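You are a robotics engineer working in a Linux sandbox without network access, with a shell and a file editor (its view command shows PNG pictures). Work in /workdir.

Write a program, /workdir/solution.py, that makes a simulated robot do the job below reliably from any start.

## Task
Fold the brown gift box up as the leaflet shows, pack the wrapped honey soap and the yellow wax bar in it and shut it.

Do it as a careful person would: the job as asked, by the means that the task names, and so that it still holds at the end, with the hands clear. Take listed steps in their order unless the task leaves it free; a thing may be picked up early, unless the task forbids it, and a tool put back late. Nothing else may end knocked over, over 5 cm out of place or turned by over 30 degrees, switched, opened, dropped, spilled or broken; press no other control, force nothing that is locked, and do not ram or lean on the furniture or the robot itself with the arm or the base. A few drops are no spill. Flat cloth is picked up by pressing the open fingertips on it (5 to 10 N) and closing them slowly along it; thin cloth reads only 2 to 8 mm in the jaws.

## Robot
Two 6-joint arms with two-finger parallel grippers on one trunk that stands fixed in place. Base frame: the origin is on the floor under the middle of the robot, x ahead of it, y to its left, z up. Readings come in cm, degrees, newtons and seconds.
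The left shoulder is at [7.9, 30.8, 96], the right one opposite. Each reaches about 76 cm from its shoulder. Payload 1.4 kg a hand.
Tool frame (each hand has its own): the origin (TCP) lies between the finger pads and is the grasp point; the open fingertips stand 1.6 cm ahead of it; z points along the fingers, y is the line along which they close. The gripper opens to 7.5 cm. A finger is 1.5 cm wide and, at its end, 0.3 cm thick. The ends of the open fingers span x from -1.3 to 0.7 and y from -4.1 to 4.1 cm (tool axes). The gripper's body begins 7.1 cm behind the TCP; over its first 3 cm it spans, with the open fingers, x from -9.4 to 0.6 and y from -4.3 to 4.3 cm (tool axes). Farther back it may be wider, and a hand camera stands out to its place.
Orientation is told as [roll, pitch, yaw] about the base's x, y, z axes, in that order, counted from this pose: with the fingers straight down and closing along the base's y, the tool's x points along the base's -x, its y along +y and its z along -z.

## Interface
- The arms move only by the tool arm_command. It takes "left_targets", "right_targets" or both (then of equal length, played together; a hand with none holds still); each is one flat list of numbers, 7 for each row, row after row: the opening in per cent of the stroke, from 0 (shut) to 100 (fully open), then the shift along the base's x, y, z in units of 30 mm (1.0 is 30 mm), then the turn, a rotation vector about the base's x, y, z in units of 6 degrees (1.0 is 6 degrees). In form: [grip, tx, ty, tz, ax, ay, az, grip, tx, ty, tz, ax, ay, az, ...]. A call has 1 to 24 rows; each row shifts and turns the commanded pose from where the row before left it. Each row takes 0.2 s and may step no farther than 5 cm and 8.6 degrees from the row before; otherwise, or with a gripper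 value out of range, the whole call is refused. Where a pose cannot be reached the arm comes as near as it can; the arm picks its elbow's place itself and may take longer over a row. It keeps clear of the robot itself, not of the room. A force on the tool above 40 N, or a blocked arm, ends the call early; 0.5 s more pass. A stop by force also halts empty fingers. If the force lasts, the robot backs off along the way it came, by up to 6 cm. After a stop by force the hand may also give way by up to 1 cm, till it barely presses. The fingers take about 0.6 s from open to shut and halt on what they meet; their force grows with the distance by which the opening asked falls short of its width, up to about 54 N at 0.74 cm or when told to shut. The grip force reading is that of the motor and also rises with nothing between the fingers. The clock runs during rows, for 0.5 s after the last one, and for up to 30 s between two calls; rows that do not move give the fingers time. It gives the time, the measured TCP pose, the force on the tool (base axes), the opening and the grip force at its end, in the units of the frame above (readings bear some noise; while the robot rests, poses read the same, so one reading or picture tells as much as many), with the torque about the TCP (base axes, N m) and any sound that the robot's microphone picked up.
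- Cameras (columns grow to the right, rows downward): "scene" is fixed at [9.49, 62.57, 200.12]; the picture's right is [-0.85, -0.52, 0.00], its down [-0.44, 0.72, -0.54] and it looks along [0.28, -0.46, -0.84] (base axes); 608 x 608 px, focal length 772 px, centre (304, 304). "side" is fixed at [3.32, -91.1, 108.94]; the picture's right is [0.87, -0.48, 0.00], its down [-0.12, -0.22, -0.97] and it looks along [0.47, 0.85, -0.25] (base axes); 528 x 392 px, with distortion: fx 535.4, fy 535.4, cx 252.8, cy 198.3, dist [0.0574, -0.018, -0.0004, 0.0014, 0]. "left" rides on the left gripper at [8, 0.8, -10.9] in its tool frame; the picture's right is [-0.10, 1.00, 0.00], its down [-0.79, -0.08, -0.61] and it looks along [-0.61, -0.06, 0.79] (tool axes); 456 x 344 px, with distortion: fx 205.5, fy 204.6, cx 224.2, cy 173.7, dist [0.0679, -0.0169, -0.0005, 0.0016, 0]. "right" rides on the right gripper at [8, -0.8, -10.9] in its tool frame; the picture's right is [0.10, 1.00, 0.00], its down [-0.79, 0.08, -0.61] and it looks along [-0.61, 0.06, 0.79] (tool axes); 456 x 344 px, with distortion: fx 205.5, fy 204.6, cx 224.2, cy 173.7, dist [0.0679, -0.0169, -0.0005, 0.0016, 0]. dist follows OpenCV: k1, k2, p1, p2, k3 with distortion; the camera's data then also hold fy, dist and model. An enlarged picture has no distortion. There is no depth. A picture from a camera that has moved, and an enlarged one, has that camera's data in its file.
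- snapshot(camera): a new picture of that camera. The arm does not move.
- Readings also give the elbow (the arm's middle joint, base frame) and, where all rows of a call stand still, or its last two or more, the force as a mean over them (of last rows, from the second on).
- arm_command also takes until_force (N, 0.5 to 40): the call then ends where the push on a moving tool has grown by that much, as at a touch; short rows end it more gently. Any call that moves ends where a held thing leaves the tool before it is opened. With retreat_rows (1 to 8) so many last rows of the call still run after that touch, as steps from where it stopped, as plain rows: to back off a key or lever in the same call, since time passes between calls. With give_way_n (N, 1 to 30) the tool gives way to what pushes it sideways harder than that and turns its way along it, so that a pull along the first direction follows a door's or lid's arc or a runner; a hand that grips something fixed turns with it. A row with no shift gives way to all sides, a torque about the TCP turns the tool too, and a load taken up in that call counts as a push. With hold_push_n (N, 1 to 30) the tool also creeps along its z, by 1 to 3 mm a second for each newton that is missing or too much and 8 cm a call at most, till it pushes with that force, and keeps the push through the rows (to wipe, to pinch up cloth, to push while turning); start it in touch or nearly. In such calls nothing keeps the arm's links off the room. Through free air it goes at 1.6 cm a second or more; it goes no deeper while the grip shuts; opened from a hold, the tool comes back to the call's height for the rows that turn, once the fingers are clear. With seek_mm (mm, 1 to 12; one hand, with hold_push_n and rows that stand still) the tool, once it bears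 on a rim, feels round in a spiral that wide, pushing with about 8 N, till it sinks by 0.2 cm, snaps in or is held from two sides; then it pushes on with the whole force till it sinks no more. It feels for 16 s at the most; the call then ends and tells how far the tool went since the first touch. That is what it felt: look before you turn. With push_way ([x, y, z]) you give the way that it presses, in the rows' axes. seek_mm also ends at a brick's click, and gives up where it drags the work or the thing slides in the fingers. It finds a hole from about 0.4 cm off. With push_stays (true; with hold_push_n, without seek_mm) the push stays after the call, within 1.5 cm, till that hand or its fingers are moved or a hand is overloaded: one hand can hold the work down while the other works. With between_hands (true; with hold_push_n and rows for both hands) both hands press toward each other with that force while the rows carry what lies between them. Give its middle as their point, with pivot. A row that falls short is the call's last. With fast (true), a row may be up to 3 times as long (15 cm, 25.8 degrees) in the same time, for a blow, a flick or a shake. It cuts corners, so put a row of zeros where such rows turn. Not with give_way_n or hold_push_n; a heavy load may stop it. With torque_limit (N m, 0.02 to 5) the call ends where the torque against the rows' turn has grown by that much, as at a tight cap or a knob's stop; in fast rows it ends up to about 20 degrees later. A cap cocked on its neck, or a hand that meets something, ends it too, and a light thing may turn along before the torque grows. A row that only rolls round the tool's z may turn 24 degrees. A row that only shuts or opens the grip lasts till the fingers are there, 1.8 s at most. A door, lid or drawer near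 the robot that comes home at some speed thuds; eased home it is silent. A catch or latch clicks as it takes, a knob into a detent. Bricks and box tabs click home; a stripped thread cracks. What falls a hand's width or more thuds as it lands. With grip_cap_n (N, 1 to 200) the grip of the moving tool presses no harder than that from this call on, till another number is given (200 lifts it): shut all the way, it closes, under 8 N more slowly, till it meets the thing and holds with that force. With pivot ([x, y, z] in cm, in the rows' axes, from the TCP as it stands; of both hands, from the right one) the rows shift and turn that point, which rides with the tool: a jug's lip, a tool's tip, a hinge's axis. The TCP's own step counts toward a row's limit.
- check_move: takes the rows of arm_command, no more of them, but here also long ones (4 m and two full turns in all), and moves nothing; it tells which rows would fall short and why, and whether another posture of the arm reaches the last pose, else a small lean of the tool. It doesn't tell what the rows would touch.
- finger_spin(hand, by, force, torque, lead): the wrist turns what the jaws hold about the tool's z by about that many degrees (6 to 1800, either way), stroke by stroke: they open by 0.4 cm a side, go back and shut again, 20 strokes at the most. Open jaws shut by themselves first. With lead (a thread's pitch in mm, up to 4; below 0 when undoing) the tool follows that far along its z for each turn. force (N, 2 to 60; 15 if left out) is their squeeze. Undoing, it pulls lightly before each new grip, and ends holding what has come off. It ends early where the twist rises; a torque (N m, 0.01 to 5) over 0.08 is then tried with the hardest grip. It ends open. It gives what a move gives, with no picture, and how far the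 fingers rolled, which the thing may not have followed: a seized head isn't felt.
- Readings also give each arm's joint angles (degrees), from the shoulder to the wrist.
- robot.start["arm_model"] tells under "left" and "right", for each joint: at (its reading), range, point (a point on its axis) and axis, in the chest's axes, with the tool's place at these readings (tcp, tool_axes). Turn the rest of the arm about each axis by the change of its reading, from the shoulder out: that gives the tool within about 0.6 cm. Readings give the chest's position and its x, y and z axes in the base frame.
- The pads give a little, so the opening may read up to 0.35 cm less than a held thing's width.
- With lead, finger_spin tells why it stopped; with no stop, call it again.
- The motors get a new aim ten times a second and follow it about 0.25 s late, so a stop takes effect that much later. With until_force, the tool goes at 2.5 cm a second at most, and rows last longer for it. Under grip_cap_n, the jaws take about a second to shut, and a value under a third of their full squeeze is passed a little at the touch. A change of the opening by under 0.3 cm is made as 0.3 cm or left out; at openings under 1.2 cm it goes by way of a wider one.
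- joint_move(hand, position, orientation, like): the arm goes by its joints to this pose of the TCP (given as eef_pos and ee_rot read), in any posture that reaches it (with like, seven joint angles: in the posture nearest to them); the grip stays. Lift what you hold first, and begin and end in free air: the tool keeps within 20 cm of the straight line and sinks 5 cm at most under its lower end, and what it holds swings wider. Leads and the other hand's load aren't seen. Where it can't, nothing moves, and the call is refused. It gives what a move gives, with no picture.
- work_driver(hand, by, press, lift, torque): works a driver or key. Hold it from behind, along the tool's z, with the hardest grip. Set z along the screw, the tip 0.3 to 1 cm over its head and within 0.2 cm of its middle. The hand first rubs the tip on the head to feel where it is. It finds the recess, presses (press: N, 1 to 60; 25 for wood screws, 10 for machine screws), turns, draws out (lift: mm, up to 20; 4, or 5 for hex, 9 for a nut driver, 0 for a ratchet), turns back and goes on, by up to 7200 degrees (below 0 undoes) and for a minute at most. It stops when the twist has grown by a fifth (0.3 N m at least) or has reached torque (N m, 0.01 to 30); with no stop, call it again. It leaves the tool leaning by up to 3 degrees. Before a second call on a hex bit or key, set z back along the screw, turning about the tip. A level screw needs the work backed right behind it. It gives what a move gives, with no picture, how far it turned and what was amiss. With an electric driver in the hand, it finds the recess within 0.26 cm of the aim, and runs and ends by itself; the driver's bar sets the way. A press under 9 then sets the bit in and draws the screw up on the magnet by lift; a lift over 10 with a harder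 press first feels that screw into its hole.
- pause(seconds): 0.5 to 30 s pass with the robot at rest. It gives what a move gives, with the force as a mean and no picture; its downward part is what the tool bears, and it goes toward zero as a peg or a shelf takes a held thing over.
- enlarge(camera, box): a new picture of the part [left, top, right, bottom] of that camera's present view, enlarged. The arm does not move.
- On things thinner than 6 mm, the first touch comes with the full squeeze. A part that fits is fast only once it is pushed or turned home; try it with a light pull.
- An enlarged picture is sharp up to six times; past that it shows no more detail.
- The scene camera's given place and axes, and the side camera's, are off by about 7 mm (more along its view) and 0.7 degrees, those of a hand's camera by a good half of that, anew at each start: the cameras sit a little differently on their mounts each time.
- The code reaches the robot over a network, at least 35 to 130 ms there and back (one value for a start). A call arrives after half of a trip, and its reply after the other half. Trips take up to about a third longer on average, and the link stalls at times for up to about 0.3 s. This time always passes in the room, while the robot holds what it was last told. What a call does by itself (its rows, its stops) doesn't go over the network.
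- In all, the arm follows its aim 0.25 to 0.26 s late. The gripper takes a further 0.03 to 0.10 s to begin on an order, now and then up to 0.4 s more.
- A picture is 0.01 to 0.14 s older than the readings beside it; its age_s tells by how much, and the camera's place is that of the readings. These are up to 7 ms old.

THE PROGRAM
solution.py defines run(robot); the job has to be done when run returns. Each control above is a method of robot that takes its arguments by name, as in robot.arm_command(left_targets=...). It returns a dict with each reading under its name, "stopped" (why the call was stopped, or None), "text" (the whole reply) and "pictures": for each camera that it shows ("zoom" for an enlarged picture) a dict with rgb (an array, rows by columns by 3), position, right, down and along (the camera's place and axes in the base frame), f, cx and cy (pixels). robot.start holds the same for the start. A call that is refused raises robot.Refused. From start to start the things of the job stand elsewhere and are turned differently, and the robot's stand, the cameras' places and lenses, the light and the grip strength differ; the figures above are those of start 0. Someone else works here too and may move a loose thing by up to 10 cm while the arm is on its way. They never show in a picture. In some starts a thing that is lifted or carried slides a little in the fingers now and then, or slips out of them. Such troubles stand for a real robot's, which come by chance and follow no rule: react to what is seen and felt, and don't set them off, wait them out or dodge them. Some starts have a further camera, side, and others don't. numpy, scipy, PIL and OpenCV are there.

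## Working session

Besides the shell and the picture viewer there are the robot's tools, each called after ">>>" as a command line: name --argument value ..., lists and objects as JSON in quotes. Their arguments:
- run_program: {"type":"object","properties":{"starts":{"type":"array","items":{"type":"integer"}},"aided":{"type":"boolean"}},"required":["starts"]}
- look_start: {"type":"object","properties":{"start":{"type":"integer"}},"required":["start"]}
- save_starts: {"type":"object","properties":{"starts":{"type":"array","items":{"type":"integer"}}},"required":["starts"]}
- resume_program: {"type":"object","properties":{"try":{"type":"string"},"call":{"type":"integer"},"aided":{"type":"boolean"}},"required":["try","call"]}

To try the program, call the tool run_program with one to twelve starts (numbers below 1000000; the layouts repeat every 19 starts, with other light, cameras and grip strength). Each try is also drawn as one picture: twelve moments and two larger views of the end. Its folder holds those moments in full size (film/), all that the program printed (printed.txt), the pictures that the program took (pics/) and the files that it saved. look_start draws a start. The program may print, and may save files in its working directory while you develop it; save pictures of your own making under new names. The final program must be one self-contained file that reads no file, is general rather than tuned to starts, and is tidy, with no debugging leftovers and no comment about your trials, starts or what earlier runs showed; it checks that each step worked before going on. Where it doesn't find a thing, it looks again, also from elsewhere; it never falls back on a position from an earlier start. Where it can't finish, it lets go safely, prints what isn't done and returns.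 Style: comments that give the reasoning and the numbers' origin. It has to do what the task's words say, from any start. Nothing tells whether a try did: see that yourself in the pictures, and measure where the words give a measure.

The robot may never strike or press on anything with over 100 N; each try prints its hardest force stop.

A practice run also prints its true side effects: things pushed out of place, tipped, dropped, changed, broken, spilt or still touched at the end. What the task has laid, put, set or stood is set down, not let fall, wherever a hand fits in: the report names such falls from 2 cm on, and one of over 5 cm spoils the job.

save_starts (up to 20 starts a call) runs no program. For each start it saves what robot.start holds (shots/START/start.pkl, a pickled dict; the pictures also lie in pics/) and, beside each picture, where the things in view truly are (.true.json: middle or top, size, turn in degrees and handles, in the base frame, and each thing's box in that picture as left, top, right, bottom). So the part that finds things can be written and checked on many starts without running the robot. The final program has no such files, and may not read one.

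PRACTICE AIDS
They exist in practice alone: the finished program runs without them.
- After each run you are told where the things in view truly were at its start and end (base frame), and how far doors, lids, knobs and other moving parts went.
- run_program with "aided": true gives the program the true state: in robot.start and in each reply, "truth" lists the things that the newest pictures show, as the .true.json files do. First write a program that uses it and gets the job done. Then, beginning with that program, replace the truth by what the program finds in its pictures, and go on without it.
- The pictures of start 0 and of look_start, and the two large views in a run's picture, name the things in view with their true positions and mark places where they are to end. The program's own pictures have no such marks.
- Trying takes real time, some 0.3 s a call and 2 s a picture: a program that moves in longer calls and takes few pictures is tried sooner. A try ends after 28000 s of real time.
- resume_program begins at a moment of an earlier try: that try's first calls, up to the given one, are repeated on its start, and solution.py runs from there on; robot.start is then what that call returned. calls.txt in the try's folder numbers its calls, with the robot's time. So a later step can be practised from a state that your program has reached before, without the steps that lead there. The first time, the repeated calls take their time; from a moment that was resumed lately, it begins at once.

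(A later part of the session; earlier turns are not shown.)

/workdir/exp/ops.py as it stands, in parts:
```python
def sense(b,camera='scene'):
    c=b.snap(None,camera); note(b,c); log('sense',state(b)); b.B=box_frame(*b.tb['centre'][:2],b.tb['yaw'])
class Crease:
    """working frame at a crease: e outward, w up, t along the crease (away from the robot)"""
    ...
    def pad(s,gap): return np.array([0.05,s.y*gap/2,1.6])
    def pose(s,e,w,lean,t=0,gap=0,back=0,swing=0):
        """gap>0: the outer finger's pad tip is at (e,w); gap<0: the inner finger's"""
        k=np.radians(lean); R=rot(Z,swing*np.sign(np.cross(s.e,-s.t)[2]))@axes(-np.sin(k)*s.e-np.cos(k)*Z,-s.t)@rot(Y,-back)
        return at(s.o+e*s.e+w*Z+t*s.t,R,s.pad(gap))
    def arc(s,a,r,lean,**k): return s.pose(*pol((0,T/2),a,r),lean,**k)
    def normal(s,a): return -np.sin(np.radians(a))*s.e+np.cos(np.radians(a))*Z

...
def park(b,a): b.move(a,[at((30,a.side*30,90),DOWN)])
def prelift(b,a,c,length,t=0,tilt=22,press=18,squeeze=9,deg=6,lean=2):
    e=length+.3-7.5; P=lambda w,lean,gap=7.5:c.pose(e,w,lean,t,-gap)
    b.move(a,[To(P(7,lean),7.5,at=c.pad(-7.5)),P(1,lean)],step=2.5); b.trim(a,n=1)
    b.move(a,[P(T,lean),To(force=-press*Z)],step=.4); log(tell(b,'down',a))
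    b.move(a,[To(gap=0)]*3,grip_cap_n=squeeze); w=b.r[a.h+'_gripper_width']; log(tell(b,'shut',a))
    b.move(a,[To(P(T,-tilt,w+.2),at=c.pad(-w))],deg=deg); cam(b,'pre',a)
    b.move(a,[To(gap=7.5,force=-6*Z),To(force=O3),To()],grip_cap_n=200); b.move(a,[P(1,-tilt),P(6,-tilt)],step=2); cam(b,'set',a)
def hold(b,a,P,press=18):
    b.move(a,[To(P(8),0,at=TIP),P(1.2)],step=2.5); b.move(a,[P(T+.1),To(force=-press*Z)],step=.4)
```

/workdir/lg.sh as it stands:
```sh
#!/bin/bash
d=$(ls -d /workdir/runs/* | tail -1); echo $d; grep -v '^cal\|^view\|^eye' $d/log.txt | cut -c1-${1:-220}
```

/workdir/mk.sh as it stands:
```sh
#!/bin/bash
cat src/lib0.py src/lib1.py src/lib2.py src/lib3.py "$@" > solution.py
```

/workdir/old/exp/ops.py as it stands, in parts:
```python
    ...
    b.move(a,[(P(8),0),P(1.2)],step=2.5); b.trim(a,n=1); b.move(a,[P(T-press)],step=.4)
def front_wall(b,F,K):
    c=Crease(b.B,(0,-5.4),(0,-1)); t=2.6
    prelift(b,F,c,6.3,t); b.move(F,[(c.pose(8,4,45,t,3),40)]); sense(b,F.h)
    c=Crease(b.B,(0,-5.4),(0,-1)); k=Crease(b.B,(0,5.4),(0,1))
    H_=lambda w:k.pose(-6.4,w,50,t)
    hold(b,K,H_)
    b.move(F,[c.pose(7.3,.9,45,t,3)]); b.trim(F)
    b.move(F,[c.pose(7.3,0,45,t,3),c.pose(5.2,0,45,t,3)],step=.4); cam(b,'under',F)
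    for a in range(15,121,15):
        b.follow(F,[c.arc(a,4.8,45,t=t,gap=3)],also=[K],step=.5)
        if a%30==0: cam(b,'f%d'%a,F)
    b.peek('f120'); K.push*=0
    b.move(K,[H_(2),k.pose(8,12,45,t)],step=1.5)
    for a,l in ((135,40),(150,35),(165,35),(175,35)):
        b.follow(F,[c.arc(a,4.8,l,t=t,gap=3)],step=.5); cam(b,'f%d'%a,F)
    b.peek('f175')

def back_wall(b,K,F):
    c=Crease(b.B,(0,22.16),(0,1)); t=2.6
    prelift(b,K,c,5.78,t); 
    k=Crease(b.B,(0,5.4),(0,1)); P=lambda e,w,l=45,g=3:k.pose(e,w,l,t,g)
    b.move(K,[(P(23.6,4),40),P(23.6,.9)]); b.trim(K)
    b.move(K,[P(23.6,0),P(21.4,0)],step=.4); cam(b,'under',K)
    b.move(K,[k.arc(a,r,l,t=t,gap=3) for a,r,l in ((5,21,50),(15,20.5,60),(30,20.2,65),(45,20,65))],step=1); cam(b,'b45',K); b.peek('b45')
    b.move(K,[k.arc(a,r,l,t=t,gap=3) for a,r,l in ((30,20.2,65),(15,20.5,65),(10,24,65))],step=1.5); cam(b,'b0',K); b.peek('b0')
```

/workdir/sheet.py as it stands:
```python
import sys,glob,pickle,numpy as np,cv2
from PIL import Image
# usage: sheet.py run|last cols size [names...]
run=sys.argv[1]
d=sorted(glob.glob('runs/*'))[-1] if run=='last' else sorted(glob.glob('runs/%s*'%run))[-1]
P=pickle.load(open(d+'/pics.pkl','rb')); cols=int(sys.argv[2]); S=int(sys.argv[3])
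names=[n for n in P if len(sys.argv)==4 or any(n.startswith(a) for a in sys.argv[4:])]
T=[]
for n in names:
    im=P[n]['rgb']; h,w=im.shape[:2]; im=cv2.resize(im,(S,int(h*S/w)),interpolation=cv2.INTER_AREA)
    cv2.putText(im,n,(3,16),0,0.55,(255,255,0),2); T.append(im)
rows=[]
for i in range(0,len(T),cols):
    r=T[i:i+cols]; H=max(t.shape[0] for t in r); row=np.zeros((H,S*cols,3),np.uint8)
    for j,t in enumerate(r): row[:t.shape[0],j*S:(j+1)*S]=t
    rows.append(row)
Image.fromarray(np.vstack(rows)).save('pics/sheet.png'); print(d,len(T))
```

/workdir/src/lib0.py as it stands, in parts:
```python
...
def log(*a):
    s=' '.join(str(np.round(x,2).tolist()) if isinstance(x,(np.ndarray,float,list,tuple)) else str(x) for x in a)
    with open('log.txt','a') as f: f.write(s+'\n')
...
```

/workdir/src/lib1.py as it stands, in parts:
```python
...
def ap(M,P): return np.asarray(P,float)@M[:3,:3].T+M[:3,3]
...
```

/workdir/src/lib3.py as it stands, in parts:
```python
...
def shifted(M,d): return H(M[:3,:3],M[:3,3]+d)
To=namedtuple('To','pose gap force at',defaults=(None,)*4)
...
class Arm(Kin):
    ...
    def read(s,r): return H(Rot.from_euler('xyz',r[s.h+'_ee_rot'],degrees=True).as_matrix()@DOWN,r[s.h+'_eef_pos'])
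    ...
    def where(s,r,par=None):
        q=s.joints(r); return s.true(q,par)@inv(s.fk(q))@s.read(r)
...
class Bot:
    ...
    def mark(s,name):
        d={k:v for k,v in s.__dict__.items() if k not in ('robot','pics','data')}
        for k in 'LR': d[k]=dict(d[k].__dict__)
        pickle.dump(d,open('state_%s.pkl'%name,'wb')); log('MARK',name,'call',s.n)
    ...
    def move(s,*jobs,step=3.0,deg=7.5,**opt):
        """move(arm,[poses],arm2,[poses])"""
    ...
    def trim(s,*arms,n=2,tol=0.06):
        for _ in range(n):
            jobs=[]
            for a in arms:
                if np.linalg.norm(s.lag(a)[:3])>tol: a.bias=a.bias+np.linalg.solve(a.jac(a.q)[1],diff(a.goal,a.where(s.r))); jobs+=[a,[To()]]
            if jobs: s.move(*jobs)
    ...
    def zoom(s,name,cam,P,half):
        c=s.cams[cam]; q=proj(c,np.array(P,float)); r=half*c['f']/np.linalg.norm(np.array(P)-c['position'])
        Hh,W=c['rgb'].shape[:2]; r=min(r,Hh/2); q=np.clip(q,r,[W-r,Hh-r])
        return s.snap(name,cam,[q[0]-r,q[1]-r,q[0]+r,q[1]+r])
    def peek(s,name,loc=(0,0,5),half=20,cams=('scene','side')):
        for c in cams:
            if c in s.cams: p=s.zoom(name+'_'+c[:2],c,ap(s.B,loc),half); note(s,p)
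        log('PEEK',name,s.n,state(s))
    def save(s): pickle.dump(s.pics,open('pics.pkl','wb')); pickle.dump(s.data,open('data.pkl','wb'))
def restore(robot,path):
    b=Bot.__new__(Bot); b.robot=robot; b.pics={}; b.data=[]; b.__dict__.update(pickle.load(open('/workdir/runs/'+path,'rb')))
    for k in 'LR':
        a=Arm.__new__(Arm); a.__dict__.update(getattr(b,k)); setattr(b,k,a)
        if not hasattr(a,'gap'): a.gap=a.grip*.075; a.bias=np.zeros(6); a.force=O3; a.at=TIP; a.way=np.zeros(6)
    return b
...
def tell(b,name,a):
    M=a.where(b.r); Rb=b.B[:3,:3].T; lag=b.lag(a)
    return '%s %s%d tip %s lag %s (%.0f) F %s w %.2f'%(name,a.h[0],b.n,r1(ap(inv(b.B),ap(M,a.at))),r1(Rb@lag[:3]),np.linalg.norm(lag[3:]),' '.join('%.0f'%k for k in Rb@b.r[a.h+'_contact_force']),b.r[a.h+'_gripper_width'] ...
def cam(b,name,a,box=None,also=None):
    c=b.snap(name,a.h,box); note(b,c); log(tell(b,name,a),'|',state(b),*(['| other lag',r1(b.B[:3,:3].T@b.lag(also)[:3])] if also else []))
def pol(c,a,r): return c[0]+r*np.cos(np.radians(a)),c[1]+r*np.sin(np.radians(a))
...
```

```bash
cd /workdir && cat > exp/e21.py <<'EOF'
def run(robot):
    b=restore(robot,'034_start15/state_A.pkl'); K,F=b.L,b.R
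    try:
        a=F; c=Crease(b.B,(0,-5.4),(0,-1)); e=6.3+.4-7.5; P=lambda w,lean,gap=7.5:c.pose(e,w,lean,2.6,-gap)
        lean=lambda:np.degrees(np.arcsin(-a.where(b.r)[:3,2]@c.e))
        b.move(a,[To(P(7,5),7.5,at=c.pad(-7.5)),P(1,5)],step=2.5); b.trim(a,n=1)
        b.move(a,[P(.4,5),To(force=-18*Z)],step=.4); log(tell(b,'down',a),'lean',lean())
        for k in (4,3,2,1,0,1,2,3):
            b.move(a,[P(0,k)]); log(tell(b,'k%d'%k,a),'lean',lean())
        b.zoom('z0','side',ap(b.B,(2.6,-9,1)),6)
        b.move(a,[To(gap=0)]*6,grip_cap_n=9); w=b.r[a.h+'_gripper_width']; log(tell(b,'shut',a),lean())
        b.zoom('z1','side',ap(b.B,(2.6,-9,1)),6)
        for k in (1,-1,-3,-6,-9,-12,-15):
            b.move(a,[To(P(0,k,w+.2),at=c.pad(-w))],deg=2); cam(b,'k%d'%k,a,[140,105,310,232]); log(lean())
    finally: b.save()
EOF
./mk.sh exp/ops.py exp/e21.py
```

```text
(no output)
```

>>> resume_program --try "034_start15" --call 59 --aided true

```text
start 15: the program ran to its end; ended at 112 s after 28 calls; force stops 0; side effects: gate box front is still touched; picture: runs/035_start15/film.png
truly, at the start (base frame, cm): brown gift box middle [33.4, -0.6, 74.1], turned -14.0 degrees; wrapped honey soap middle [45.7, 46.3, 75.0], turned 114.0 degrees; brown gift box inside top [33.5, -0.2, 74.3], turned -14.0 degrees; yellow wax bar middle [31.9, -22.1, 74.8], turned -24.0 degrees; brown gift box front wall middle [31.4, -8.9, 74.1], turned to 0.0 degrees (shut 90.0, open 0.0); brown gift box right front ear middle [42.5, -11.4, 74.1], turned to -0.0 degrees (shut 90.0, open 0.0); brown gift box left front ear middle [20.3, -6.1, 74.1], turned to -0.0 degrees (shut 90.0, open 0.0); brown gift box tuck flap middle [39.2, 23.7, 74.1], turned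 to -0.0 degrees (shut 90.0, open 0.0); brown gift box left lid wing middle [27.1, 18.3, 74.1], turned to 0.0 degrees (shut 90.0, open 0.0); brown gift box lid middle [37.3, 15.9, 74.1], turned to -0.0 degrees (shut 90.0, open 0.0); brown gift box right outer wall middle [45.5, -3.5, 74.1], turned to -0.0 degrees (shut 90.0, open 0.0); brown gift box left outer wall middle [21.2, 2.3, 74.1], turned to -0.0 degrees (shut 90.0, open 0.0); brown gift box back wall middle [35.4, 7.7, 74.1], turned to -0.0 degrees (shut 90.0, open 0.0); brown gift box left back ear middle [24.3, 10.2, 74.1], turned to 0.0 degrees (shut 90.0, open 0.0); brown gift box right wall top middle [48.9, -4.3, 74.1], turned to 0.0 degrees (shut 90.0, open 0.0); brown gift box right lid wing middle [47.6, 13.4, 74.1], turned to 0.0 degrees (shut 90.0, open 0.0)
truly, at the end (base frame, cm): brown gift box middle [33.4, -0.5, 74.2], turned 4.0 degrees; wrapped honey soap middle [45.7, 46.3, 75.0], turned 114.0 degrees; brown gift box inside top [33.4, -0.1, 74.3], turned 4.0 degrees; yellow wax bar middle [31.9, -22.1, 74.8], turned -24.0 degrees; brown gift box front wall middle [34.1, -8.9, 74.2], turned to 1.3 degrees (shut 90.0, open 0.0); brown gift box right front ear middle [45.4, -8.0, 74.2], turned to 0.2 degrees (shut 90.0, open 0.0); brown gift box right outer wall middle [45.9, 0.5, 74.2], turned to 0.2 degrees (shut 90.0, open 0.0); brown gift box left front ear middle [22.7, -9.7, 74.2], turned to 0.1 degrees (shut 90.0, open 0.0); brown gift box right wall top middle [49.3, 0.8, 74.2], turned to -0.0 degrees (shut 90.0, open 0.0); brown gift box back wall middle [32.7, 8.1, 74.2], turned to -0.0 degrees (shut 90.0, open 0.0); brown gift box left outer wall middle [20.9, -1.4, 74.2],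 turned to 0.2 degrees (shut 90.0, open 0.0); brown gift box tuck flap middle [31.5, 24.4, 74.2], turned to 0.0 degrees (shut 90.0, open 0.0); brown gift box right back ear middle [44.1, 8.8, 74.2], turned to 0.2 degrees (shut 90.0, open 0.0); brown gift box right inner wall middle [52.8, 1.1, 74.2], turned to 0.0 degrees (shut 90.0, open 0.0); brown gift box left wall top middle [17.5, -1.7, 74.2], turned to -0.0 degrees (shut 90.0, open 0.0); brown gift box left back ear middle [21.4, 7.0, 74.2], turned to 0.2 degrees (shut 90.0, open 0.0)
truly, parts that move: brown gift box front wall turns from 90 (shut) to 0 (open) degrees: 0 at the start, 0 to 14.8 on the way, 1.3 at the end; brown gift box right front ear turns from 90 (shut) to 0 (open) degrees: -0 at the start, -0 to 0.2 on the way, 0.2 at the end; brown gift box left front ear turns from 90 (shut) to 0 (open) degrees: -0 at the start, -0 to 0.1 on the way, 0.1 at the end; brown gift box tuck flap turns from 90 (shut) to 0 (open) degrees: -0 at the start, -0 to -0 on the way, 0 at the end; brown gift box left lid wing turns from 90 (shut) to 0 (open) degrees: 0 at the start, 0 to 0.1 on the way, 0.1 at the end; brown gift box lid turns from 90 (shut) to 0 (open) degrees: -0 at the start, -0 to -0 on the way, -0 at the end; brown gift box right outer wall turns from 90 (shut) to 0 (open) degrees: -0 at the start, -0 to 0.2 on the way, 0.2 at the end; brown gift box left outer wall turns from 90 (shut) to 0 (open) degrees: -0 at the start, -0 to 0.2 on the way, 0.2 at the end
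```

```bash
cd /workdir && ./lg.sh; python3 sheet.py last 3 400
```

```text
/workdir/runs/035_start15
down r62 tip 2.5 -4.9 -0.2 lag 0.1 0.3 0.6 (3) F 3 5 16 w 7.46 lean 2.31
k4 r63 tip 2.4 -4.8 -0.3 lag 0.2 0.2 0.3 (3) F -1 2 19 w 7.46 lean 1.6
k3 r64 tip 2.4 -4.9 -0.3 lag 0.2 0.3 0.3 (2) F -1 1 17 w 7.49 lean 1.41
k2 r65 tip 2.4 -4.8 -0.3 lag 0.2 0.2 0.3 (1) F 0 -0 17 w 7.49 lean 1.12
k1 r66 tip 2.4 -4.7 -0.3 lag 0.2 0.1 0.3 (1) F -1 -1 18 w 7.49 lean 0.83
k0 r67 tip 2.4 -4.7 -0.3 lag 0.2 0.1 0.3 (1) F -1 -0 16 w 7.49 lean 0.34
k1 r68 tip 2.5 -4.8 -0.2 lag 0.1 0.2 0.2 (1) F 2 1 16 w 7.49 lean 0.64
k2 r69 tip 2.5 -4.9 -0.2 lag 0.1 0.3 0.2 (1) F -1 1 17 w 7.49 lean 1.42
k3 r70 tip 2.5 -4.9 -0.2 lag 0.1 0.3 0.2 (1) F 3 3 17 w 7.49 lean 1.62
shut r72 tip 2.5 -4.8 -0.2 lag 0.1 0.2 0.2 (1) F 0 1 17 w 6.63 1.82
k1 r75 tip 2.4 -5.0 -0.3 lag 0.2 0.3 0.3 (1) F 1 -2 20 w 6.63 | front=2 | box 0.1 -0.2 0.0
0.43
k-1 r77 tip 2.4 -5.0 -0.3 lag 0.2 0.3 0.3 (1) F -0 -2 17 w 6.60 | front=3 | box 0.1 -0.2 0.0
-1.27
k-3 r79 tip 2.4 -5.0 -0.3 lag 0.2 0.3 0.3 (1) F -0 -2 17 w 6.60 | front=5 | box 0.1 -0.2 0.0
-2.97
k-6 r81 tip 2.4 -5.0 -0.2 lag 0.2 0.3 0.2 (1) F -1 -2 17 w 6.60 | front=9 | box 0.1 -0.2 0.0
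-6.26
k-9 r83 tip 2.4 -4.9 -0.2 lag 0.2 0.2 0.3 (1) F -1 -4 17 w 6.57 | front=12 | box 0.1 -0.2 0.0
-9.06
k-12 r85 tip 2.4 -4.9 -0.2 lag 0.2 0.2 0.3 (1) F -2 -4 16 w 6.57 | front=15 | box 0.1 -0.2 0.0
-11.64
k-15 r87 tip 2.5 -4.7 -0.4 lag 0.1 0.1 0.4 (0) F -1 -0 16 w 5.45 | front=1 | box 0.1 -0.3 -1.0
-15.15
runs/035_start15 9
```

View /workdir/pics/sheet.png

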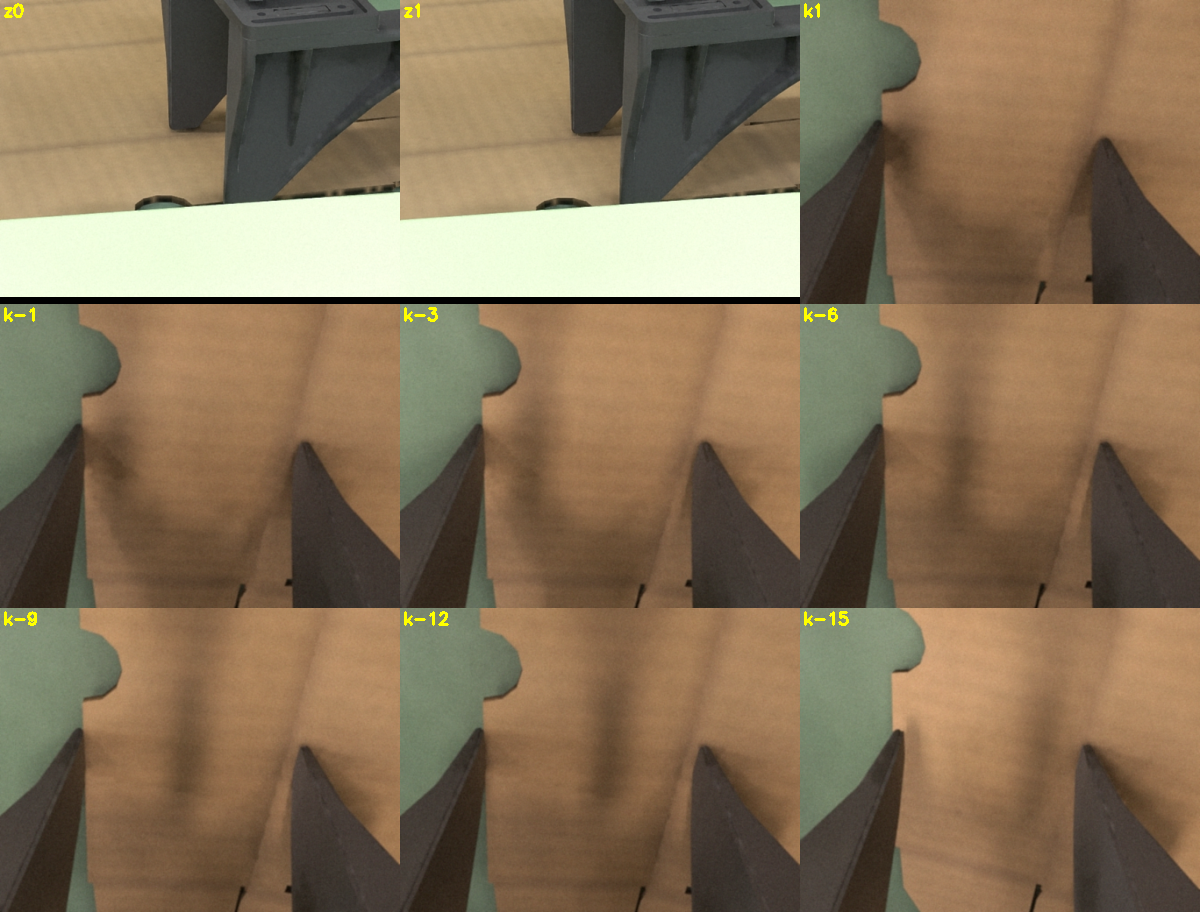

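```bash
cd /workdir && cat >> exp/ops.py <<'EOF'
def let_go(b,*arms):
    jobs=[]
    for a in arms: a.bias=np.zeros(6); M=a.where(b.r); jobs+=[a,[To(M,force=a.force*[0,0,.5]),To(force=O3)]]
    b.move(*jobs)
def rub_up(b,a,c,length,t,top,push,lean=8,g=3,name='rub'):
    P=lambda e,w:c.pose(e,w,lean,t,g)
    b.move(a,[To(P(length+.8,5),g,at=c.pad(g)),P(length+.8,1)]); b.move(a,[P(length+.8,0),To(force=-5*Z)],step=.4)
    b.move(a,[To(P(length,0),force=-6*Z-4*c.e),To(force=-8*Z-(push+2)*c.e)],step=.4); log(tell(b,'touch',a))
    for k in np.linspace(0,top,5)[1:]:
        d=np.cos(np.radians(k))*c.e+np.sin(np.radians(k))*Z
        b.move(a,[To(c.pose(*(np.array(pol((0,T/2),k,length))-[0,T/2]),lean,t,g),force=-push*d+min(k/12,1)*28/length*c.normal(k))],step=.4); cam(b,name+'%d'%k,a)
    b.move(a,[To(force=O3),P(length+1.5,length*np.sin(np.radians(top)))]); cam(b,'set',a)
EOF
cat > exp/e22.py <<'EOF'
def run(robot):
    b=restore(robot,'034_start15/state_A.pkl'); K,F=b.L,b.R
    try:
        c=Crease(b.B,(0,-5.4),(0,-1)); k=Crease(b.B,(0,5.4),(0,1))
        hold(b,K,lambda w:k.pose(-6,w,25,3),24); b.move(K,[To(force=-24*Z-4*k.e)])
        rub_up(b,F,c,6.3,3,28,13); log(tell(b,'hold',K))
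        let_go(b,K); b.move(K,[shifted(K.goal,8*Z)]); sense(b,'left')
        c=Crease(b.B,(0,-5.4),(0,-1)); k=Crease(b.B,(0,5.4),(0,1))
        b.move(F,[c.pose(7,9,45)]); hold(b,F,lambda w:c.pose(-5,w,60,0),20)
        rub_up(b,K,k,22.54,0,28,5); log(tell(b,'hold',F)); b.mark('rub')
    finally: b.save()
EOF
./mk.sh exp/ops.py exp/e22.py
```

```text
(no output)
```

>>> resume_program --try "034_start15" --call 59 --aided true

```text
start 15: the program ran to its end; ended at 131 s after 35 calls; force stops 0; side effects: gate box is still touched; picture: runs/036_start15/film.png
truly, at the start (base frame, cm): brown gift box middle [33.4, -0.6, 74.1], turned -14.0 degrees; wrapped honey soap middle [45.7, 46.3, 75.0], turned 114.0 degrees; brown gift box inside top [33.5, -0.2, 74.3], turned -14.0 degrees; yellow wax bar middle [31.9, -22.1, 74.8], turned -24.0 degrees; brown gift box front wall middle [31.4, -8.9, 74.1], turned to 0.0 degrees (shut 90.0, open 0.0); brown gift box right front ear middle [42.5, -11.4, 74.1], turned to -0.0 degrees (shut 90.0, open 0.0); brown gift box left front ear middle [20.3, -6.1, 74.1], turned to -0.0 degrees (shut 90.0, open 0.0); brown gift box tuck flap middle [39.2, 23.7, 74.1], turned to -0.0 degrees (shut 90.0, open 0.0); brown gift box left lid wing middle [27.1, 18.3, 74.1], turned to 0.0 degrees (shut 90.0, open 0.0); brown gift box lid middle [37.3, 15.9, 74.1], turned to -0.0 degrees (shut 90.0, open 0.0); brown gift box right outer wall middle [45.5, -3.5, 74.1], turned to -0.0 degrees (shut 90.0, open 0.0); brown gift box left outer wall middle [21.2, 2.3, 74.1], turned to -0.0 degrees (shut 90.0, open 0.0); brown gift box back wall middle [35.4, 7.7, 74.1], turned to -0.0 degrees (shut 90.0, open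 0.0); brown gift box left back ear middle [24.3, 10.2, 74.1], turned to 0.0 degrees (shut 90.0, open 0.0); brown gift box right wall top middle [48.9, -4.3, 74.1], turned to 0.0 degrees (shut 90.0, open 0.0); brown gift box right lid wing middle [47.6, 13.4, 74.1], turned to 0.0 degrees (shut 90.0, open 0.0)
truly, at the end (base frame, cm): brown gift box middle [33.3, -0.2, 74.1], turned 5.0 degrees; wrapped honey soap middle [45.7, 46.3, 75.0], turned 114.0 degrees; brown gift box inside top [33.3, 0.2, 74.3], turned 5.0 degrees; yellow wax bar middle [31.9, -22.1, 74.8], turned -24.0 degrees; brown gift box front wall middle [34.0, -8.7, 74.4], turned to 5.5 degrees (shut 90.0, open 0.0); brown gift box back wall middle [32.6, 8.3, 74.1], turned to -0.0 degrees (shut 90.0, open 0.0); brown gift box tuck flap middle [31.3, 24.7, 74.3], turned to 0.5 degrees (shut 90.0, open 0.0); brown gift box right outer wall middle [45.8, 0.8, 74.2], turned to 0.0 degrees (shut 90.0, open 0.0); brown gift box left outer wall middle [20.9, -1.2, 74.2], turned to 0.0 degrees (shut 90.0, open 0.0); brown gift box right front ear middle [45.3, -7.7, 74.4], turned to 0.1 degrees (shut 90.0, open 0.0); brown gift box left front ear middle [22.7, -9.5, 74.4], turned to 0.1 degrees (shut 90.0, open 0.0); brown gift box right back ear middle [44.0, 9.1, 74.2], turned to 0.2 degrees (shut 90.0, open 0.0); brown gift box left back ear middle [21.3, 7.3, 74.2], turned to 0.2 degrees (shut 90.0, open 0.0); brown gift box right wall top middle [49.3, 1.1, 74.2], turned to -0.0 degrees (shut 90.0, open 0.0); brown gift box left wall top middle [17.4, -1.5, 74.2], turned to -0.0 degrees (shut 90.0, open 0.0); brown gift box lid middle [32.0, 16.7, 74.2], turned to 0.3 degrees (shut 90.0, open 0.0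)
truly, parts that move: brown gift box front wall turns from 90 (shut) to 0 (open) degrees: 0 at the start, 0 to 23.7 on the way, 5.5 at the end; brown gift box right front ear turns from 90 (shut) to 0 (open) degrees: -0 at the start, -0 to 0.1 on the way, 0.1 at the end; brown gift box left front ear turns from 90 (shut) to 0 (open) degrees: -0 at the start, -0 to 0.1 on the way, 0.1 at the end; brown gift box tuck flap turns from 90 (shut) to 0 (open) degrees: -0 at the start, -0 to 2.5 on the way, 0.5 at the end; brown gift box left lid wing turns from 90 (shut) to 0 (open) degrees: 0 at the start, 0 to 0.1 on the way, 0.1 at the end; brown gift box lid turns from 90 (shut) to 0 (open) degrees: -0 at the start, -0 to 7.5 on the way, 0.3 at the end; brown gift box right outer wall turns from 90 (shut) to 0 (open) degrees: -0 at the start, -0 to 0.1 on the way, 0 at the end; brown gift box left outer wall turns from 90 (shut) to 0 (open) degrees: -0 at the start, -0 to -0 on the way, 0 at the end
```

```bash
cd /workdir && ./lg.sh
```

```text
/workdir/runs/036_start15
touch r65 tip 2.9 -10.8 -0.3 lag 0.1 -0.9 0.3 (2) F -6 -17 8 w 3.10
rub7 r67 tip 3.0 -10.8 0.7 lag 0.0 -0.8 0.1 (1) F 0 -12 -2 w 3.10 | front=7 | box 0.0 0.0 0.0
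rub14 r69 tip 3.0 -10.7 1.3 lag 0.0 -0.8 0.2 (2) F -4 -16 -1 w 3.10 | front=13 | box 0.0 0.0 0.0
rub21 r71 tip 3.0 -10.6 1.7 lag -0.0 -0.7 0.6 (2) F 3 -12 -3 w 3.10 | front=16 | box 0.0 0.0 0.0
rub28 r73 tip 3.0 -10.4 2.4 lag 0.0 -0.6 0.5 (1) F 0 -12 -1 w 3.10 | front=24 | box 0.0 0.0 0.0
set r75 tip 2.9 -13.1 2.9 lag 0.1 -0.1 0.0 (1) F 1 0 -0 w 3.00 | front=6 | box 0.0 0.0 0.0
hold l75 tip 2.6 -0.4 -0.0 lag 0.4 -0.2 0.4 (1) F 1 3 24 w 0.00
sense  | box 0.0 0.0 0.0
touch l84 tip 0.0 28.3 0.0 lag -0.0 -0.4 -0.0 (1) F -1 9 10 w 3.07
rub7 l86 tip -0.1 27.5 2.5 lag 0.1 0.2 0.3 (1) F 1 2 -2 w 3.04 | back=3 lid=3 | box 0.0 0.0 0.0
rub14 l88 tip -0.1 27.0 5.2 lag 0.1 0.2 0.2 (1) F 0 4 -1 w 3.04 | back=7 lid=8 tuck=2 | box 0.0 0.0 0.0
rub21 l90 tip 0.3 24.9 8.0 lag -0.3 1.6 0.1 (4) F 0 1 -0 w 3.00 |  | box 0.0 0.0 0.0
rub28 l92 tip 0.5 23.6 10.4 lag -0.5 1.7 0.2 (4) F 3 -0 -2 w 3.00 |  | box 0.0 0.0 0.0
set l94 tip -0.1 29.5 10.4 lag 0.1 -0.0 0.2 (0) F 1 -2 -1 w 3.00 |  | box 0.0 0.0 0.0
hold r94 tip -0.4 -0.5 -0.3 lag 0.4 0.1 0.7 (2) F 2 -0 18 w 0.00
MARK rub call 94
```

```bash
cd /workdir && python3 - <<'EOF'
s=open('exp/ops.py').read(); a=s.index('def prelift'); b=s.index('def hold')
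s=s[:a]+'''def prelift(b,a,c,length,t=0,tilt=22,press=22,squeeze=15):
    e=length+.4-7.5; P=lambda w,lean,gap=7.5:c.pose(e,w,lean,t,-gap)
    b.move(a,[To(P(7,3),7.5,at=c.pad(-7.5)),P(1,3)],step=2.5); b.trim(a,n=1)
    b.move(a,[P(T,3),To(force=-press*Z)],step=.4); log(tell(b,'down',a))
    b.move(a,[To(gap=0)]*6,grip_cap_n=squeeze); w=b.r[a.h+'_gripper_width']; log(tell(b,'shut',a))
    b.move(a,[To(P(T,-tilt,w+.4),at=c.pad(-w))],deg=2); cam(b,'pre',a)
    b.move(a,[To(gap=7.5,force=-6*Z),To(force=O3),To()],grip_cap_n=200); b.move(a,[P(1,-tilt),P(6,-tilt)],step=2); cam(b,'set',a)
'''+s[b:]
s+='''
def scoop(b,a,c,length,t,g=3,depth=1.8,lean=45):
    P=lambda e,w:c.pose(e,w,lean,t,g)
    b.move(a,[To(P(length+1.2,5),g,at=c.pad(g)),P(length+1.2,1.1)]); b.move(a,[P(length+1.2,.2),To(force=-3*Z)],step=.4)
    b.move(a,[To(P(length-.6,.2),force=-3*Z-3*c.e),To(P(length-depth,.3),force=-3*c.e)],step=.4); cam(b,'under',a)
'''
open('exp/ops.py','w').write(s)
EOF
cat > exp/e23.py <<'EOF'
def run(robot):
    b=restore(robot,'034_start15/state_A.pkl'); K,F=b.L,b.R
    try:
        prelift(b,F,Crease(b.B,(0,-5.4),(0,-1)),6.3,2.6); park(b,F)
        sense(b,'right'); prelift(b,K,Crease(b.B,(0,22.16),(0,1)),5.78,0); sense(b)
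        c=Crease(b.B,(0,-5.4),(0,-1)); k=Crease(b.B,(0,5.4),(0,1))
        b.move(F,[c.pose(7,9,45)]); hold(b,F,lambda w:c.pose(-4,w,60,0),22); b.mark('held')
        scoop(b,K,k,22.54,0)
        for a,r,l in ((8,20.3,55),(20,19.8,62),(35,19.5,62),(50,19.5,60),(65,19.5,50),(80,19.5,40)):
            b.move(K,[To(k.arc(a,r,l,gap=3),force=1.8*k.normal(a))],step=1); cam(b,'b%d'%a,K,also=F)
        b.peek('b80')
        b.move(K,[To(k.arc(60,20,55,gap=3),force=O3),k.arc(42,20.5,60,gap=3),k.arc(40,26,60,gap=3)],step=1.5); b.peek('b0'); b.mark('b1')
    finally: b.save()
EOF
./mk.sh exp/ops.py exp/e23.py
```

```text
(no output)
```

>>> resume_program --try "034_start15" --call 59 --aided true

```text
start 15: the program ran to its end; ended at 156 s after 45 calls; force stops 0; side effects: gate box is still touched; picture: runs/037_start15/film.png
truly, at the start (base frame, cm): brown gift box middle [33.4, -0.6, 74.1], turned -14.0 degrees; wrapped honey soap middle [45.7, 46.3, 75.0], turned 114.0 degrees; brown gift box inside top [33.5, -0.2, 74.3], turned -14.0 degrees; yellow wax bar middle [31.9, -22.1, 74.8], turned -24.0 degrees; brown gift box front wall middle [31.4, -8.9, 74.1], turned to 0.0 degrees (shut 90.0, open 0.0); brown gift box right front ear middle [42.5, -11.4, 74.1], turned to -0.0 degrees (shut 90.0, open 0.0); brown gift box left front ear middle [20.3, -6.1, 74.1], turned to -0.0 degrees (shut 90.0, open 0.0); brown gift box tuck flap middle [39.2, 23.7, 74.1], turned to -0.0 degrees (shut 90.0, open 0.0); brown gift box left lid wing middle [27.1, 18.3, 74.1], turned to 0.0 degrees (shut 90.0, open 0.0); brown gift box lid middle [37.3, 15.9, 74.1], turned to -0.0 degrees (shut 90.0, open 0.0); brown gift box right outer wall middle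 [45.5, -3.5, 74.1], turned to -0.0 degrees (shut 90.0, open 0.0); brown gift box left outer wall middle [21.2, 2.3, 74.1], turned to -0.0 degrees (shut 90.0, open 0.0); brown gift box back wall middle [35.4, 7.7, 74.1], turned to -0.0 degrees (shut 90.0, open 0.0); brown gift box left back ear middle [24.3, 10.2, 74.1], turned to 0.0 degrees (shut 90.0, open 0.0); brown gift box right wall top middle [48.9, -4.3, 74.1], turned to 0.0 degrees (shut 90.0, open 0.0); brown gift box right lid wing middle [47.6, 13.4, 74.1], turned to 0.0 degrees (shut 90.0, open 0.0)
truly, at the end (base frame, cm): brown gift box middle [33.3, -0.6, 74.1], turned 5.0 degrees; wrapped honey soap middle [45.7, 46.3, 75.0], turned 114.0 degrees; brown gift box inside top [33.3, -0.2, 74.3], turned 5.0 degrees; yellow wax bar middle [31.9, -22.1, 74.8], turned -24.0 degrees; brown gift box front wall middle [34.0, -9.1, 74.3], turned to 2.3 degrees (shut 90.0, open 0.0); brown gift box tuck flap middle [31.5, 21.5, 84.1], turned to 10.0 degrees (shut 90.0, open 0.0); brown gift box back wall middle [32.7, 7.5, 75.7], turned to 28.9 degrees (shut 90.0, open 0.0); brown gift box left front ear middle [22.7, -9.9, 74.3], turned to 0.1 degrees (shut 90.0, open 0.0); brown gift box right front ear middle [45.4, -8.1, 74.3], turned to 0.2 degrees (shut 90.0, open 0.0); brown gift box left outer wall middle [20.9, -1.6, 74.2], turned to 0.0 degrees (shut 90.0, open 0.0); brown gift box right outer wall middle [45.8, 0.4, 74.2], turned to 0.0 degrees (shut 90.0, open 0.0); brown gift box left back ear middle [21.3, 6.5, 75.6], turned to 0.2 degrees (shut 90.0, open 0.0); brown gift box right back ear middle [44.0, 8.3, 75.6], turned to 0.2 degrees (shut 90.0, open 0.0); brown gift box left wall top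 middle [17.4, -1.9, 74.2], turned to -0.0 degrees (shut 90.0, open 0.0); brown gift box right wall top middle [49.3, 0.7, 74.2], turned to -0.0 degrees (shut 90.0, open 0.0); brown gift box lid middle [32.1, 14.8, 79.8], turned to 0.5 degrees (shut 90.0, open 0.0)
truly, parts that move: brown gift box front wall turns from 90 (shut) to 0 (open) degrees: 0 at the start, 0 to 2.3 on the way, 2.3 at the end; brown gift box right front ear turns from 90 (shut) to 0 (open) degrees: -0 at the start, -0 to 0.2 on the way, 0.2 at the end; brown gift box left front ear turns from 90 (shut) to 0 (open) degrees: -0 at the start, -0 to 0.1 on the way, 0.1 at the end; brown gift box tuck flap turns from 90 (shut) to 0 (open) degrees: -0 at the start, -0 to 25.5 on the way, 10 at the end; brown gift box left lid wing turns from 90 (shut) to 0 (open) degrees: 0 at the start, 0 to 0.2 on the way, 0.2 at the end; brown gift box lid turns from 90 (shut) to 0 (open) degrees: -0 at the start, -0 to 12.4 on the way, 0.5 at the end; brown gift box right outer wall turns from 90 (shut) to 0 (open) degrees: -0 at the start, -0 to 0.7 on the way, 0 at the end; brown gift box left outer wall turns from 90 (shut) to 0 (open) degrees: -0 at the start, -0 to 0.1 on the way, 0 at the end
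```

```bash
cd /workdir && ./lg.sh; python3 sheet.py last 4 330 b80_ b0_
```

```text
/workdir/runs/037_start15
down r62 tip 2.3 -4.8 -0.3 lag 0.3 0.2 0.6 (2) F -2 -1 20 w 7.49
shut r63 tip 2.4 -4.7 -0.3 lag 0.2 0.1 0.6 (1) F 0 0 20 w 6.70
pre r65 tip 2.6 -4.4 -0.6 lag 0.0 -0.4 1.0 (1) F -4 -3 19 w 4.62 | front=2 | box 0.1 -0.1 0.0
set r68 tip 2.6 -5.3 6.0 lag -0.0 0.3 0.2 (1) F 1 0 -1 w 7.49 |  | box -0.0 -0.1 0.0
sense  | box -0.0 -0.1 0.0
down l73 tip -0.1 21.1 0.1 lag 0.1 -0.2 0.2 (2) F 1 -3 22 w 7.46
shut l74 tip -0.1 21.2 0.1 lag 0.1 -0.4 0.2 (2) F -0 -1 22 w 6.60
pre l76 tip -0.1 21.6 -0.0 lag 0.1 -0.5 0.4 (1) F -1 4 19 w 5.48 | tuck=25 | box 0.1 0.1 0.0
set l79 tip -0.0 21.6 6.3 lag 0.0 -0.4 -0.1 (1) F -1 0 -2 w 7.49 | tuck=8 | box -0.0 -0.3 0.0
sense  | box -0.0 -0.3 0.0
MARK held call 83
under l87 tip -0.0 25.7 0.8 lag 0.0 0.4 -0.5 (1) F 2 2 -1 w 3.04 | back=2 lid=2 tuck=11 | box 0.0 0.0 0.0
b8 l89 tip -0.1 25.2 3.6 lag 0.1 0.3 -0.6 (1) F -1 -1 1 w 3.04 | back=6 lid=5 | box 0.0 0.0 0.0 | other lag 0.4 0.2 0.7
b20 l91 tip -0.0 23.9 7.4 lag 0.0 0.1 -0.5 (1) F 3 4 -3 w 3.04 | back=13 lid=10 | box 0.0 0.0 0.0 | other lag 0.4 0.2 0.7
b35 l93 tip -0.1 21.5 11.5 lag 0.1 -0.1 -0.2 (1) F 2 2 -2 w 3.04 | back=25 lid=12 | box 0.0 0.0 0.0 | other lag 0.4 0.2 0.7
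b50 l95 tip -0.1 17.9 15.3 lag 0.1 0.1 -0.2 (1) F 3 3 -1 w 3.04 | back=41 | box 0.0 0.0 0.0 | other lag 0.4 0.2 0.7
b65 l97 tip -0.2 13.7 18.0 lag 0.2 -0.0 -0.2 (1) F -6 1 -1 w 3.04 | back=56 | box 0.0 0.0 0.0 | other lag 0.4 0.2 0.7
b80 l99 tip -0.2 8.5 19.7 lag 0.2 0.3 -0.3 (1) F -3 3 -1 w 3.04 | back=71 | box 0.0 0.0 0.0 | other lag 0.4 0.2 0.7
PEEK b80 101  | box 0.0 0.0 0.0
PEEK b0 104 back=29 tuck=10 | box 0.0 0.0 0.0
MARK b1 call 104
runs/037_start15 4
```

```bash
cd /workdir
python3 - <<'EOF'
s=open('exp/ops.py').read(); a=s.index('def rub_up'); b=s.index('def scoop')
s=s[:a]+'''def rub_up(b,a,c,length,t,top,push,lean=8,g=3,moment=36):
    P=lambda e,w:c.pose(e,w,lean,t,g)
    b.move(a,[To(P(length+.8,5),g,at=c.pad(g)),P(length+.8,1)]); b.move(a,[P(length+.8,0),To(force=-5*Z)],step=.4)
    b.move(a,[To(P(length,0),force=-6*Z-4*c.e),To(P(length-.5,0),force=-8*Z-(push+2)*c.e)],step=.4); log(tell(b,'touch',a))
    b.move(a,[To(P(*pol((0,0),k,length-.6)),force=-push*c.normal(k-90)+min(k/12,1)*moment/length*c.normal(k)) for k in np.linspace(0,top,5)[1:]],step=.4); cam(b,'rub',a)
    b.move(a,[To(P(*pol((0,0),top,length)),force=O3),P(length+1.5,length*np.sin(np.radians(top)))]); cam(b,'set',a)
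def on_flap(c,a,r,lean,moment,t=0,gap=0,steer=True):
    """fingertip on the outer face of a flap at angle a"""
    n=c.normal(a); beta=np.clip(155-a,0,35)*np.clip((a-70)/40,0,1)*steer; F=moment/r/np.cos(np.radians(beta))*c.normal(a+beta)
    off=T/2+(0 if gap else .3*abs(np.cos(np.radians(a-90+lean))))
    return To(shifted(c.arc(a,r,lean,t=t,gap=gap),-off*n+.03*F),gap,F,c.pad(gap))
'''+s[b:]
s+='''
def front_wall(b,F,K):
    c=Crease(b.B,(0,-5.4),(0,-1)); t=3
    hold(b,K,lambda w:c.pose(-4.5,w,-35,t),24); b.move(K,[To(force=-24*Z+4*c.e)])
    rub_up(b,F,c,6.3,t,30,15); b.move(K,[To(force=-22*Z)])
    scoop(b,F,c,6.3,t,depth=1.2)
    b.move(F,[on_flap(c,a,5,45,36,t,3) for a in range(15,61,15)],step=.6); cam(b,'f60',F,also=K)
    b.move(F,[on_flap(c,a,5,50,36,t,3) for a in range(75,121,15)],step=.6); cam(b,'f120',F,also=K)
    let_go(b,K); b.move(K,[c.pose(-8,4,-35,t),c.pose(-16,10,-35,t)]); cam(b,'free',F)
    b.move(F,[on_flap(c,a,5,45,36,t,3) for a in (130,140,150,160)],step=.6); cam(b,'f160',F)
    b.move(F,[on_flap(c,a,5,45,36*(a-90)/70,t,3) for a in range(150,79,-10)],step=.8); b.move(F,[To(c.pose(5,8,45,t,3),force=O3)]); cam(b,'front',F)
def back_wall(b,K,F):
    prelift(b,K,Crease(b.B,(0,22.16),(0,1)),5.78,0); sense(b,K.h); k=Crease(b.B,(0,5.4),(0,1))
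    b.move(F,[To(k.pose(-8,12,-22),0)]); hold(b,F,lambda w:k.pose(-6.8,w,-22),20)
    scoop(b,K,k,22.54,0,g=0,depth=1.2)
    b.move(K,[To(k.arc(a,r,l),force=1.8*k.normal(a)) for a,r,l in ((8,20.5,55),(20,19.8,62),(35,19.5,62),(50,19.5,62),(65,19.5,62),(80,19,62))],step=1.2); cam(b,'b80',K,also=F)
    b.move(K,[on_flap(k,a,r,62,38,steer=False) for a,r in ((80,15),(78,10),(78,7),(78,5.3))],step=1); cam(b,'slid',K,also=F); b.peek('slid')
    b.move(K,[on_flap(k,a,5.3,l,38) for a,l in ((90,60),(105,55),(118,50))],step=.6); cam(b,'b118',K,also=F); b.peek('b118')
    let_go(b,F); b.move(F,[k.pose(-9.3,7.5,-22),k.pose(-24,10,-30)]); cam(b,'free',K)
    for a in (135,150,160):
        b.move(K,[on_flap(k,a-7,5.3,40,38),on_flap(k,a,5.3,35,38+30*(a>150))],step=.6); cam(b,'b%d'%a,K)
    b.peek('b160')
    b.move(K,[on_flap(k,a,5.3,np.interp(a,(90,150),(55,35)),38*(a-90)/70) for a in range(150,79,-10)],step=.8); b.move(K,[To(k.pose(8,10,50),force=O3)]); cam(b,'back',K)
'''
open('exp/ops.py','w').write(s)
EOF
cat > exp/e24.py <<'EOF'
def run(robot):
    b=restore(robot,'034_start15/state_A.pkl'); K,F=b.L,b.R
    try:
        front_wall(b,F,K); sense(b,F.h); b.mark('front')
        back_wall(b,K,F); b.peek('end'); sense(b); b.mark('back')
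    finally: b.save()
EOF
./mk.sh exp/ops.py exp/e24.py
```

```text
(no output)
```

>>> resume_program --try "034_start15" --call 59 --aided true

```text
start 15: the program ran to its end; ended at 182 s after 73 calls; force stops 1, the hardest at 40 N; side effects: none; picture: runs/038_start15/film.png
truly, at the start (base frame, cm): brown gift box middle [33.4, -0.6, 74.1], turned -14.0 degrees; wrapped honey soap middle [45.7, 46.3, 75.0], turned 114.0 degrees; brown gift box inside top [33.5, -0.2, 74.3], turned -14.0 degrees; yellow wax bar middle [31.9, -22.1, 74.8], turned -24.0 degrees; brown gift box front wall middle [31.4, -8.9, 74.1], turned to 0.0 degrees (shut 90.0, open 0.0); brown gift box right front ear middle [42.5, -11.4, 74.1], turned to -0.0 degrees (shut 90.0, open 0.0); brown gift box left front ear middle [20.3, -6.1, 74.1], turned to -0.0 degrees (shut 90.0, open 0.0); brown gift box tuck flap middle [39.2, 23.7, 74.1], turned to -0.0 degrees (shut 90.0, open 0.0); brown gift box left lid wing middle [27.1, 18.3, 74.1], turned to 0.0 degrees (shut 90.0, open 0.0); brown gift box lid middle [37.3, 15.9, 74.1], turned to -0.0 degrees (shut 90.0, open 0.0); brown gift box right outer wall middle [45.5, -3.5, 74.1], turned to -0.0 degrees (shut 90.0, open 0.0); brown gift box left outer wall middle [21.2, 2.3, 74.1], turned to -0.0 degrees (shut 90.0, open 0.0); brown gift box back wall middle [35.4, 7.7, 74.1], turned to -0.0 degrees (shut 90.0, open 0.0); brown gift box left back ear middle [24.3, 10.2, 74.1], turned to 0.0 degrees (shut 90.0, open 0.0); brown gift box right wall top middle [48.9, -4.3, 74.1], turned to 0.0 degrees (shut 90.0, open 0.0); brown gift box right lid wing middle [47.6, 13.4, 74.1], turned to 0.0 degrees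 (shut 90.0, open 0.0)
truly, at the end (base frame, cm): brown gift box middle [33.3, 3.9, 74.1], turned 7.0 degrees; wrapped honey soap middle [45.7, 46.3, 75.0], turned 114.0 degrees; brown gift box inside top [33.2, 4.3, 74.3], turned 7.0 degrees; yellow wax bar middle [31.9, -22.1, 74.8], turned -24.0 degrees; brown gift box lid middle [31.1, 20.7, 74.2], turned to 0.0 degrees (shut 90.0, open 0.0); brown gift box back wall middle [32.2, 12.4, 74.2], turned to 0.0 degrees (shut 90.0, open 0.0); brown gift box tuck flap middle [30.1, 28.6, 74.2], turned to -0.1 degrees (shut 90.0, open 0.0); brown gift box right lid wing middle [41.5, 22.0, 74.2], turned to 0.2 degrees (shut 90.0, open 0.0); brown gift box left lid wing middle [20.7, 19.4, 74.2], turned to 0.1 degrees (shut 90.0, open 0.0); brown gift box front wall middle [34.2, -3.4, 76.6], turned to 51.7 degrees (shut 90.0, open 0.0); brown gift box right back ear middle [43.5, 13.7, 74.2], turned to 0.2 degrees (shut 90.0, open 0.0); brown gift box left back ear middle [20.9, 10.8, 74.2], turned to 0.2 degrees (shut 90.0, open 0.0); brown gift box left front ear middle [22.9, -4.8, 76.5], turned to 0.1 degrees (shut 90.0, open 0.0); brown gift box right front ear middle [45.5, -1.9, 76.5], turned to 0.1 degrees (shut 90.0, open 0.0); brown gift box right outer wall middle [45.7, 5.5, 74.2], turned to 0.4 degrees (shut 90.0, open 0.0); brown gift box left outer wall middle [20.9, 2.3, 74.2], turned to 0.0 degrees (shut 90.0, open 0.0)
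truly, parts that move: brown gift box front wall turns from 90 (shut) to 0 (open) degrees: 0 at the start, 0 to 97.2 on the way, 51.7 at the end; brown gift box right front ear turns from 90 (shut) to 0 (open) degrees: -0 at the start, -0 to 0.1 on the way, 0.1 at the end; brown gift box left front ear turns from 90 (shut) to 0 (open) degrees: -0 at the start, -0 to 0.1 on the way, 0.1 at the end; brown gift box tuck flap turns from 90 (shut) to 0 (open) degrees: -0 at the start, -0.2 to 0.4 on the way, -0.1 at the end; brown gift box left lid wing turns from 90 (shut) to 0 (open) degrees: 0 at the start, 0 to 0.1 on the way, 0.1 at the end; brown gift box lid turns from 90 (shut) to 0 (open) degrees: -0 at the start, -0 to 0.3 on the way, 0 at the end; brown gift box right outer wall turns from 90 (shut) to 0 (open) degrees: -0 at the start, -0 to 0.4 on the way, 0.4 at the end; brown gift box left outer wall turns from 90 (shut) to 0 (open) degrees: -0 at the start, -0 to 0.1 on the way, 0 at the end
```

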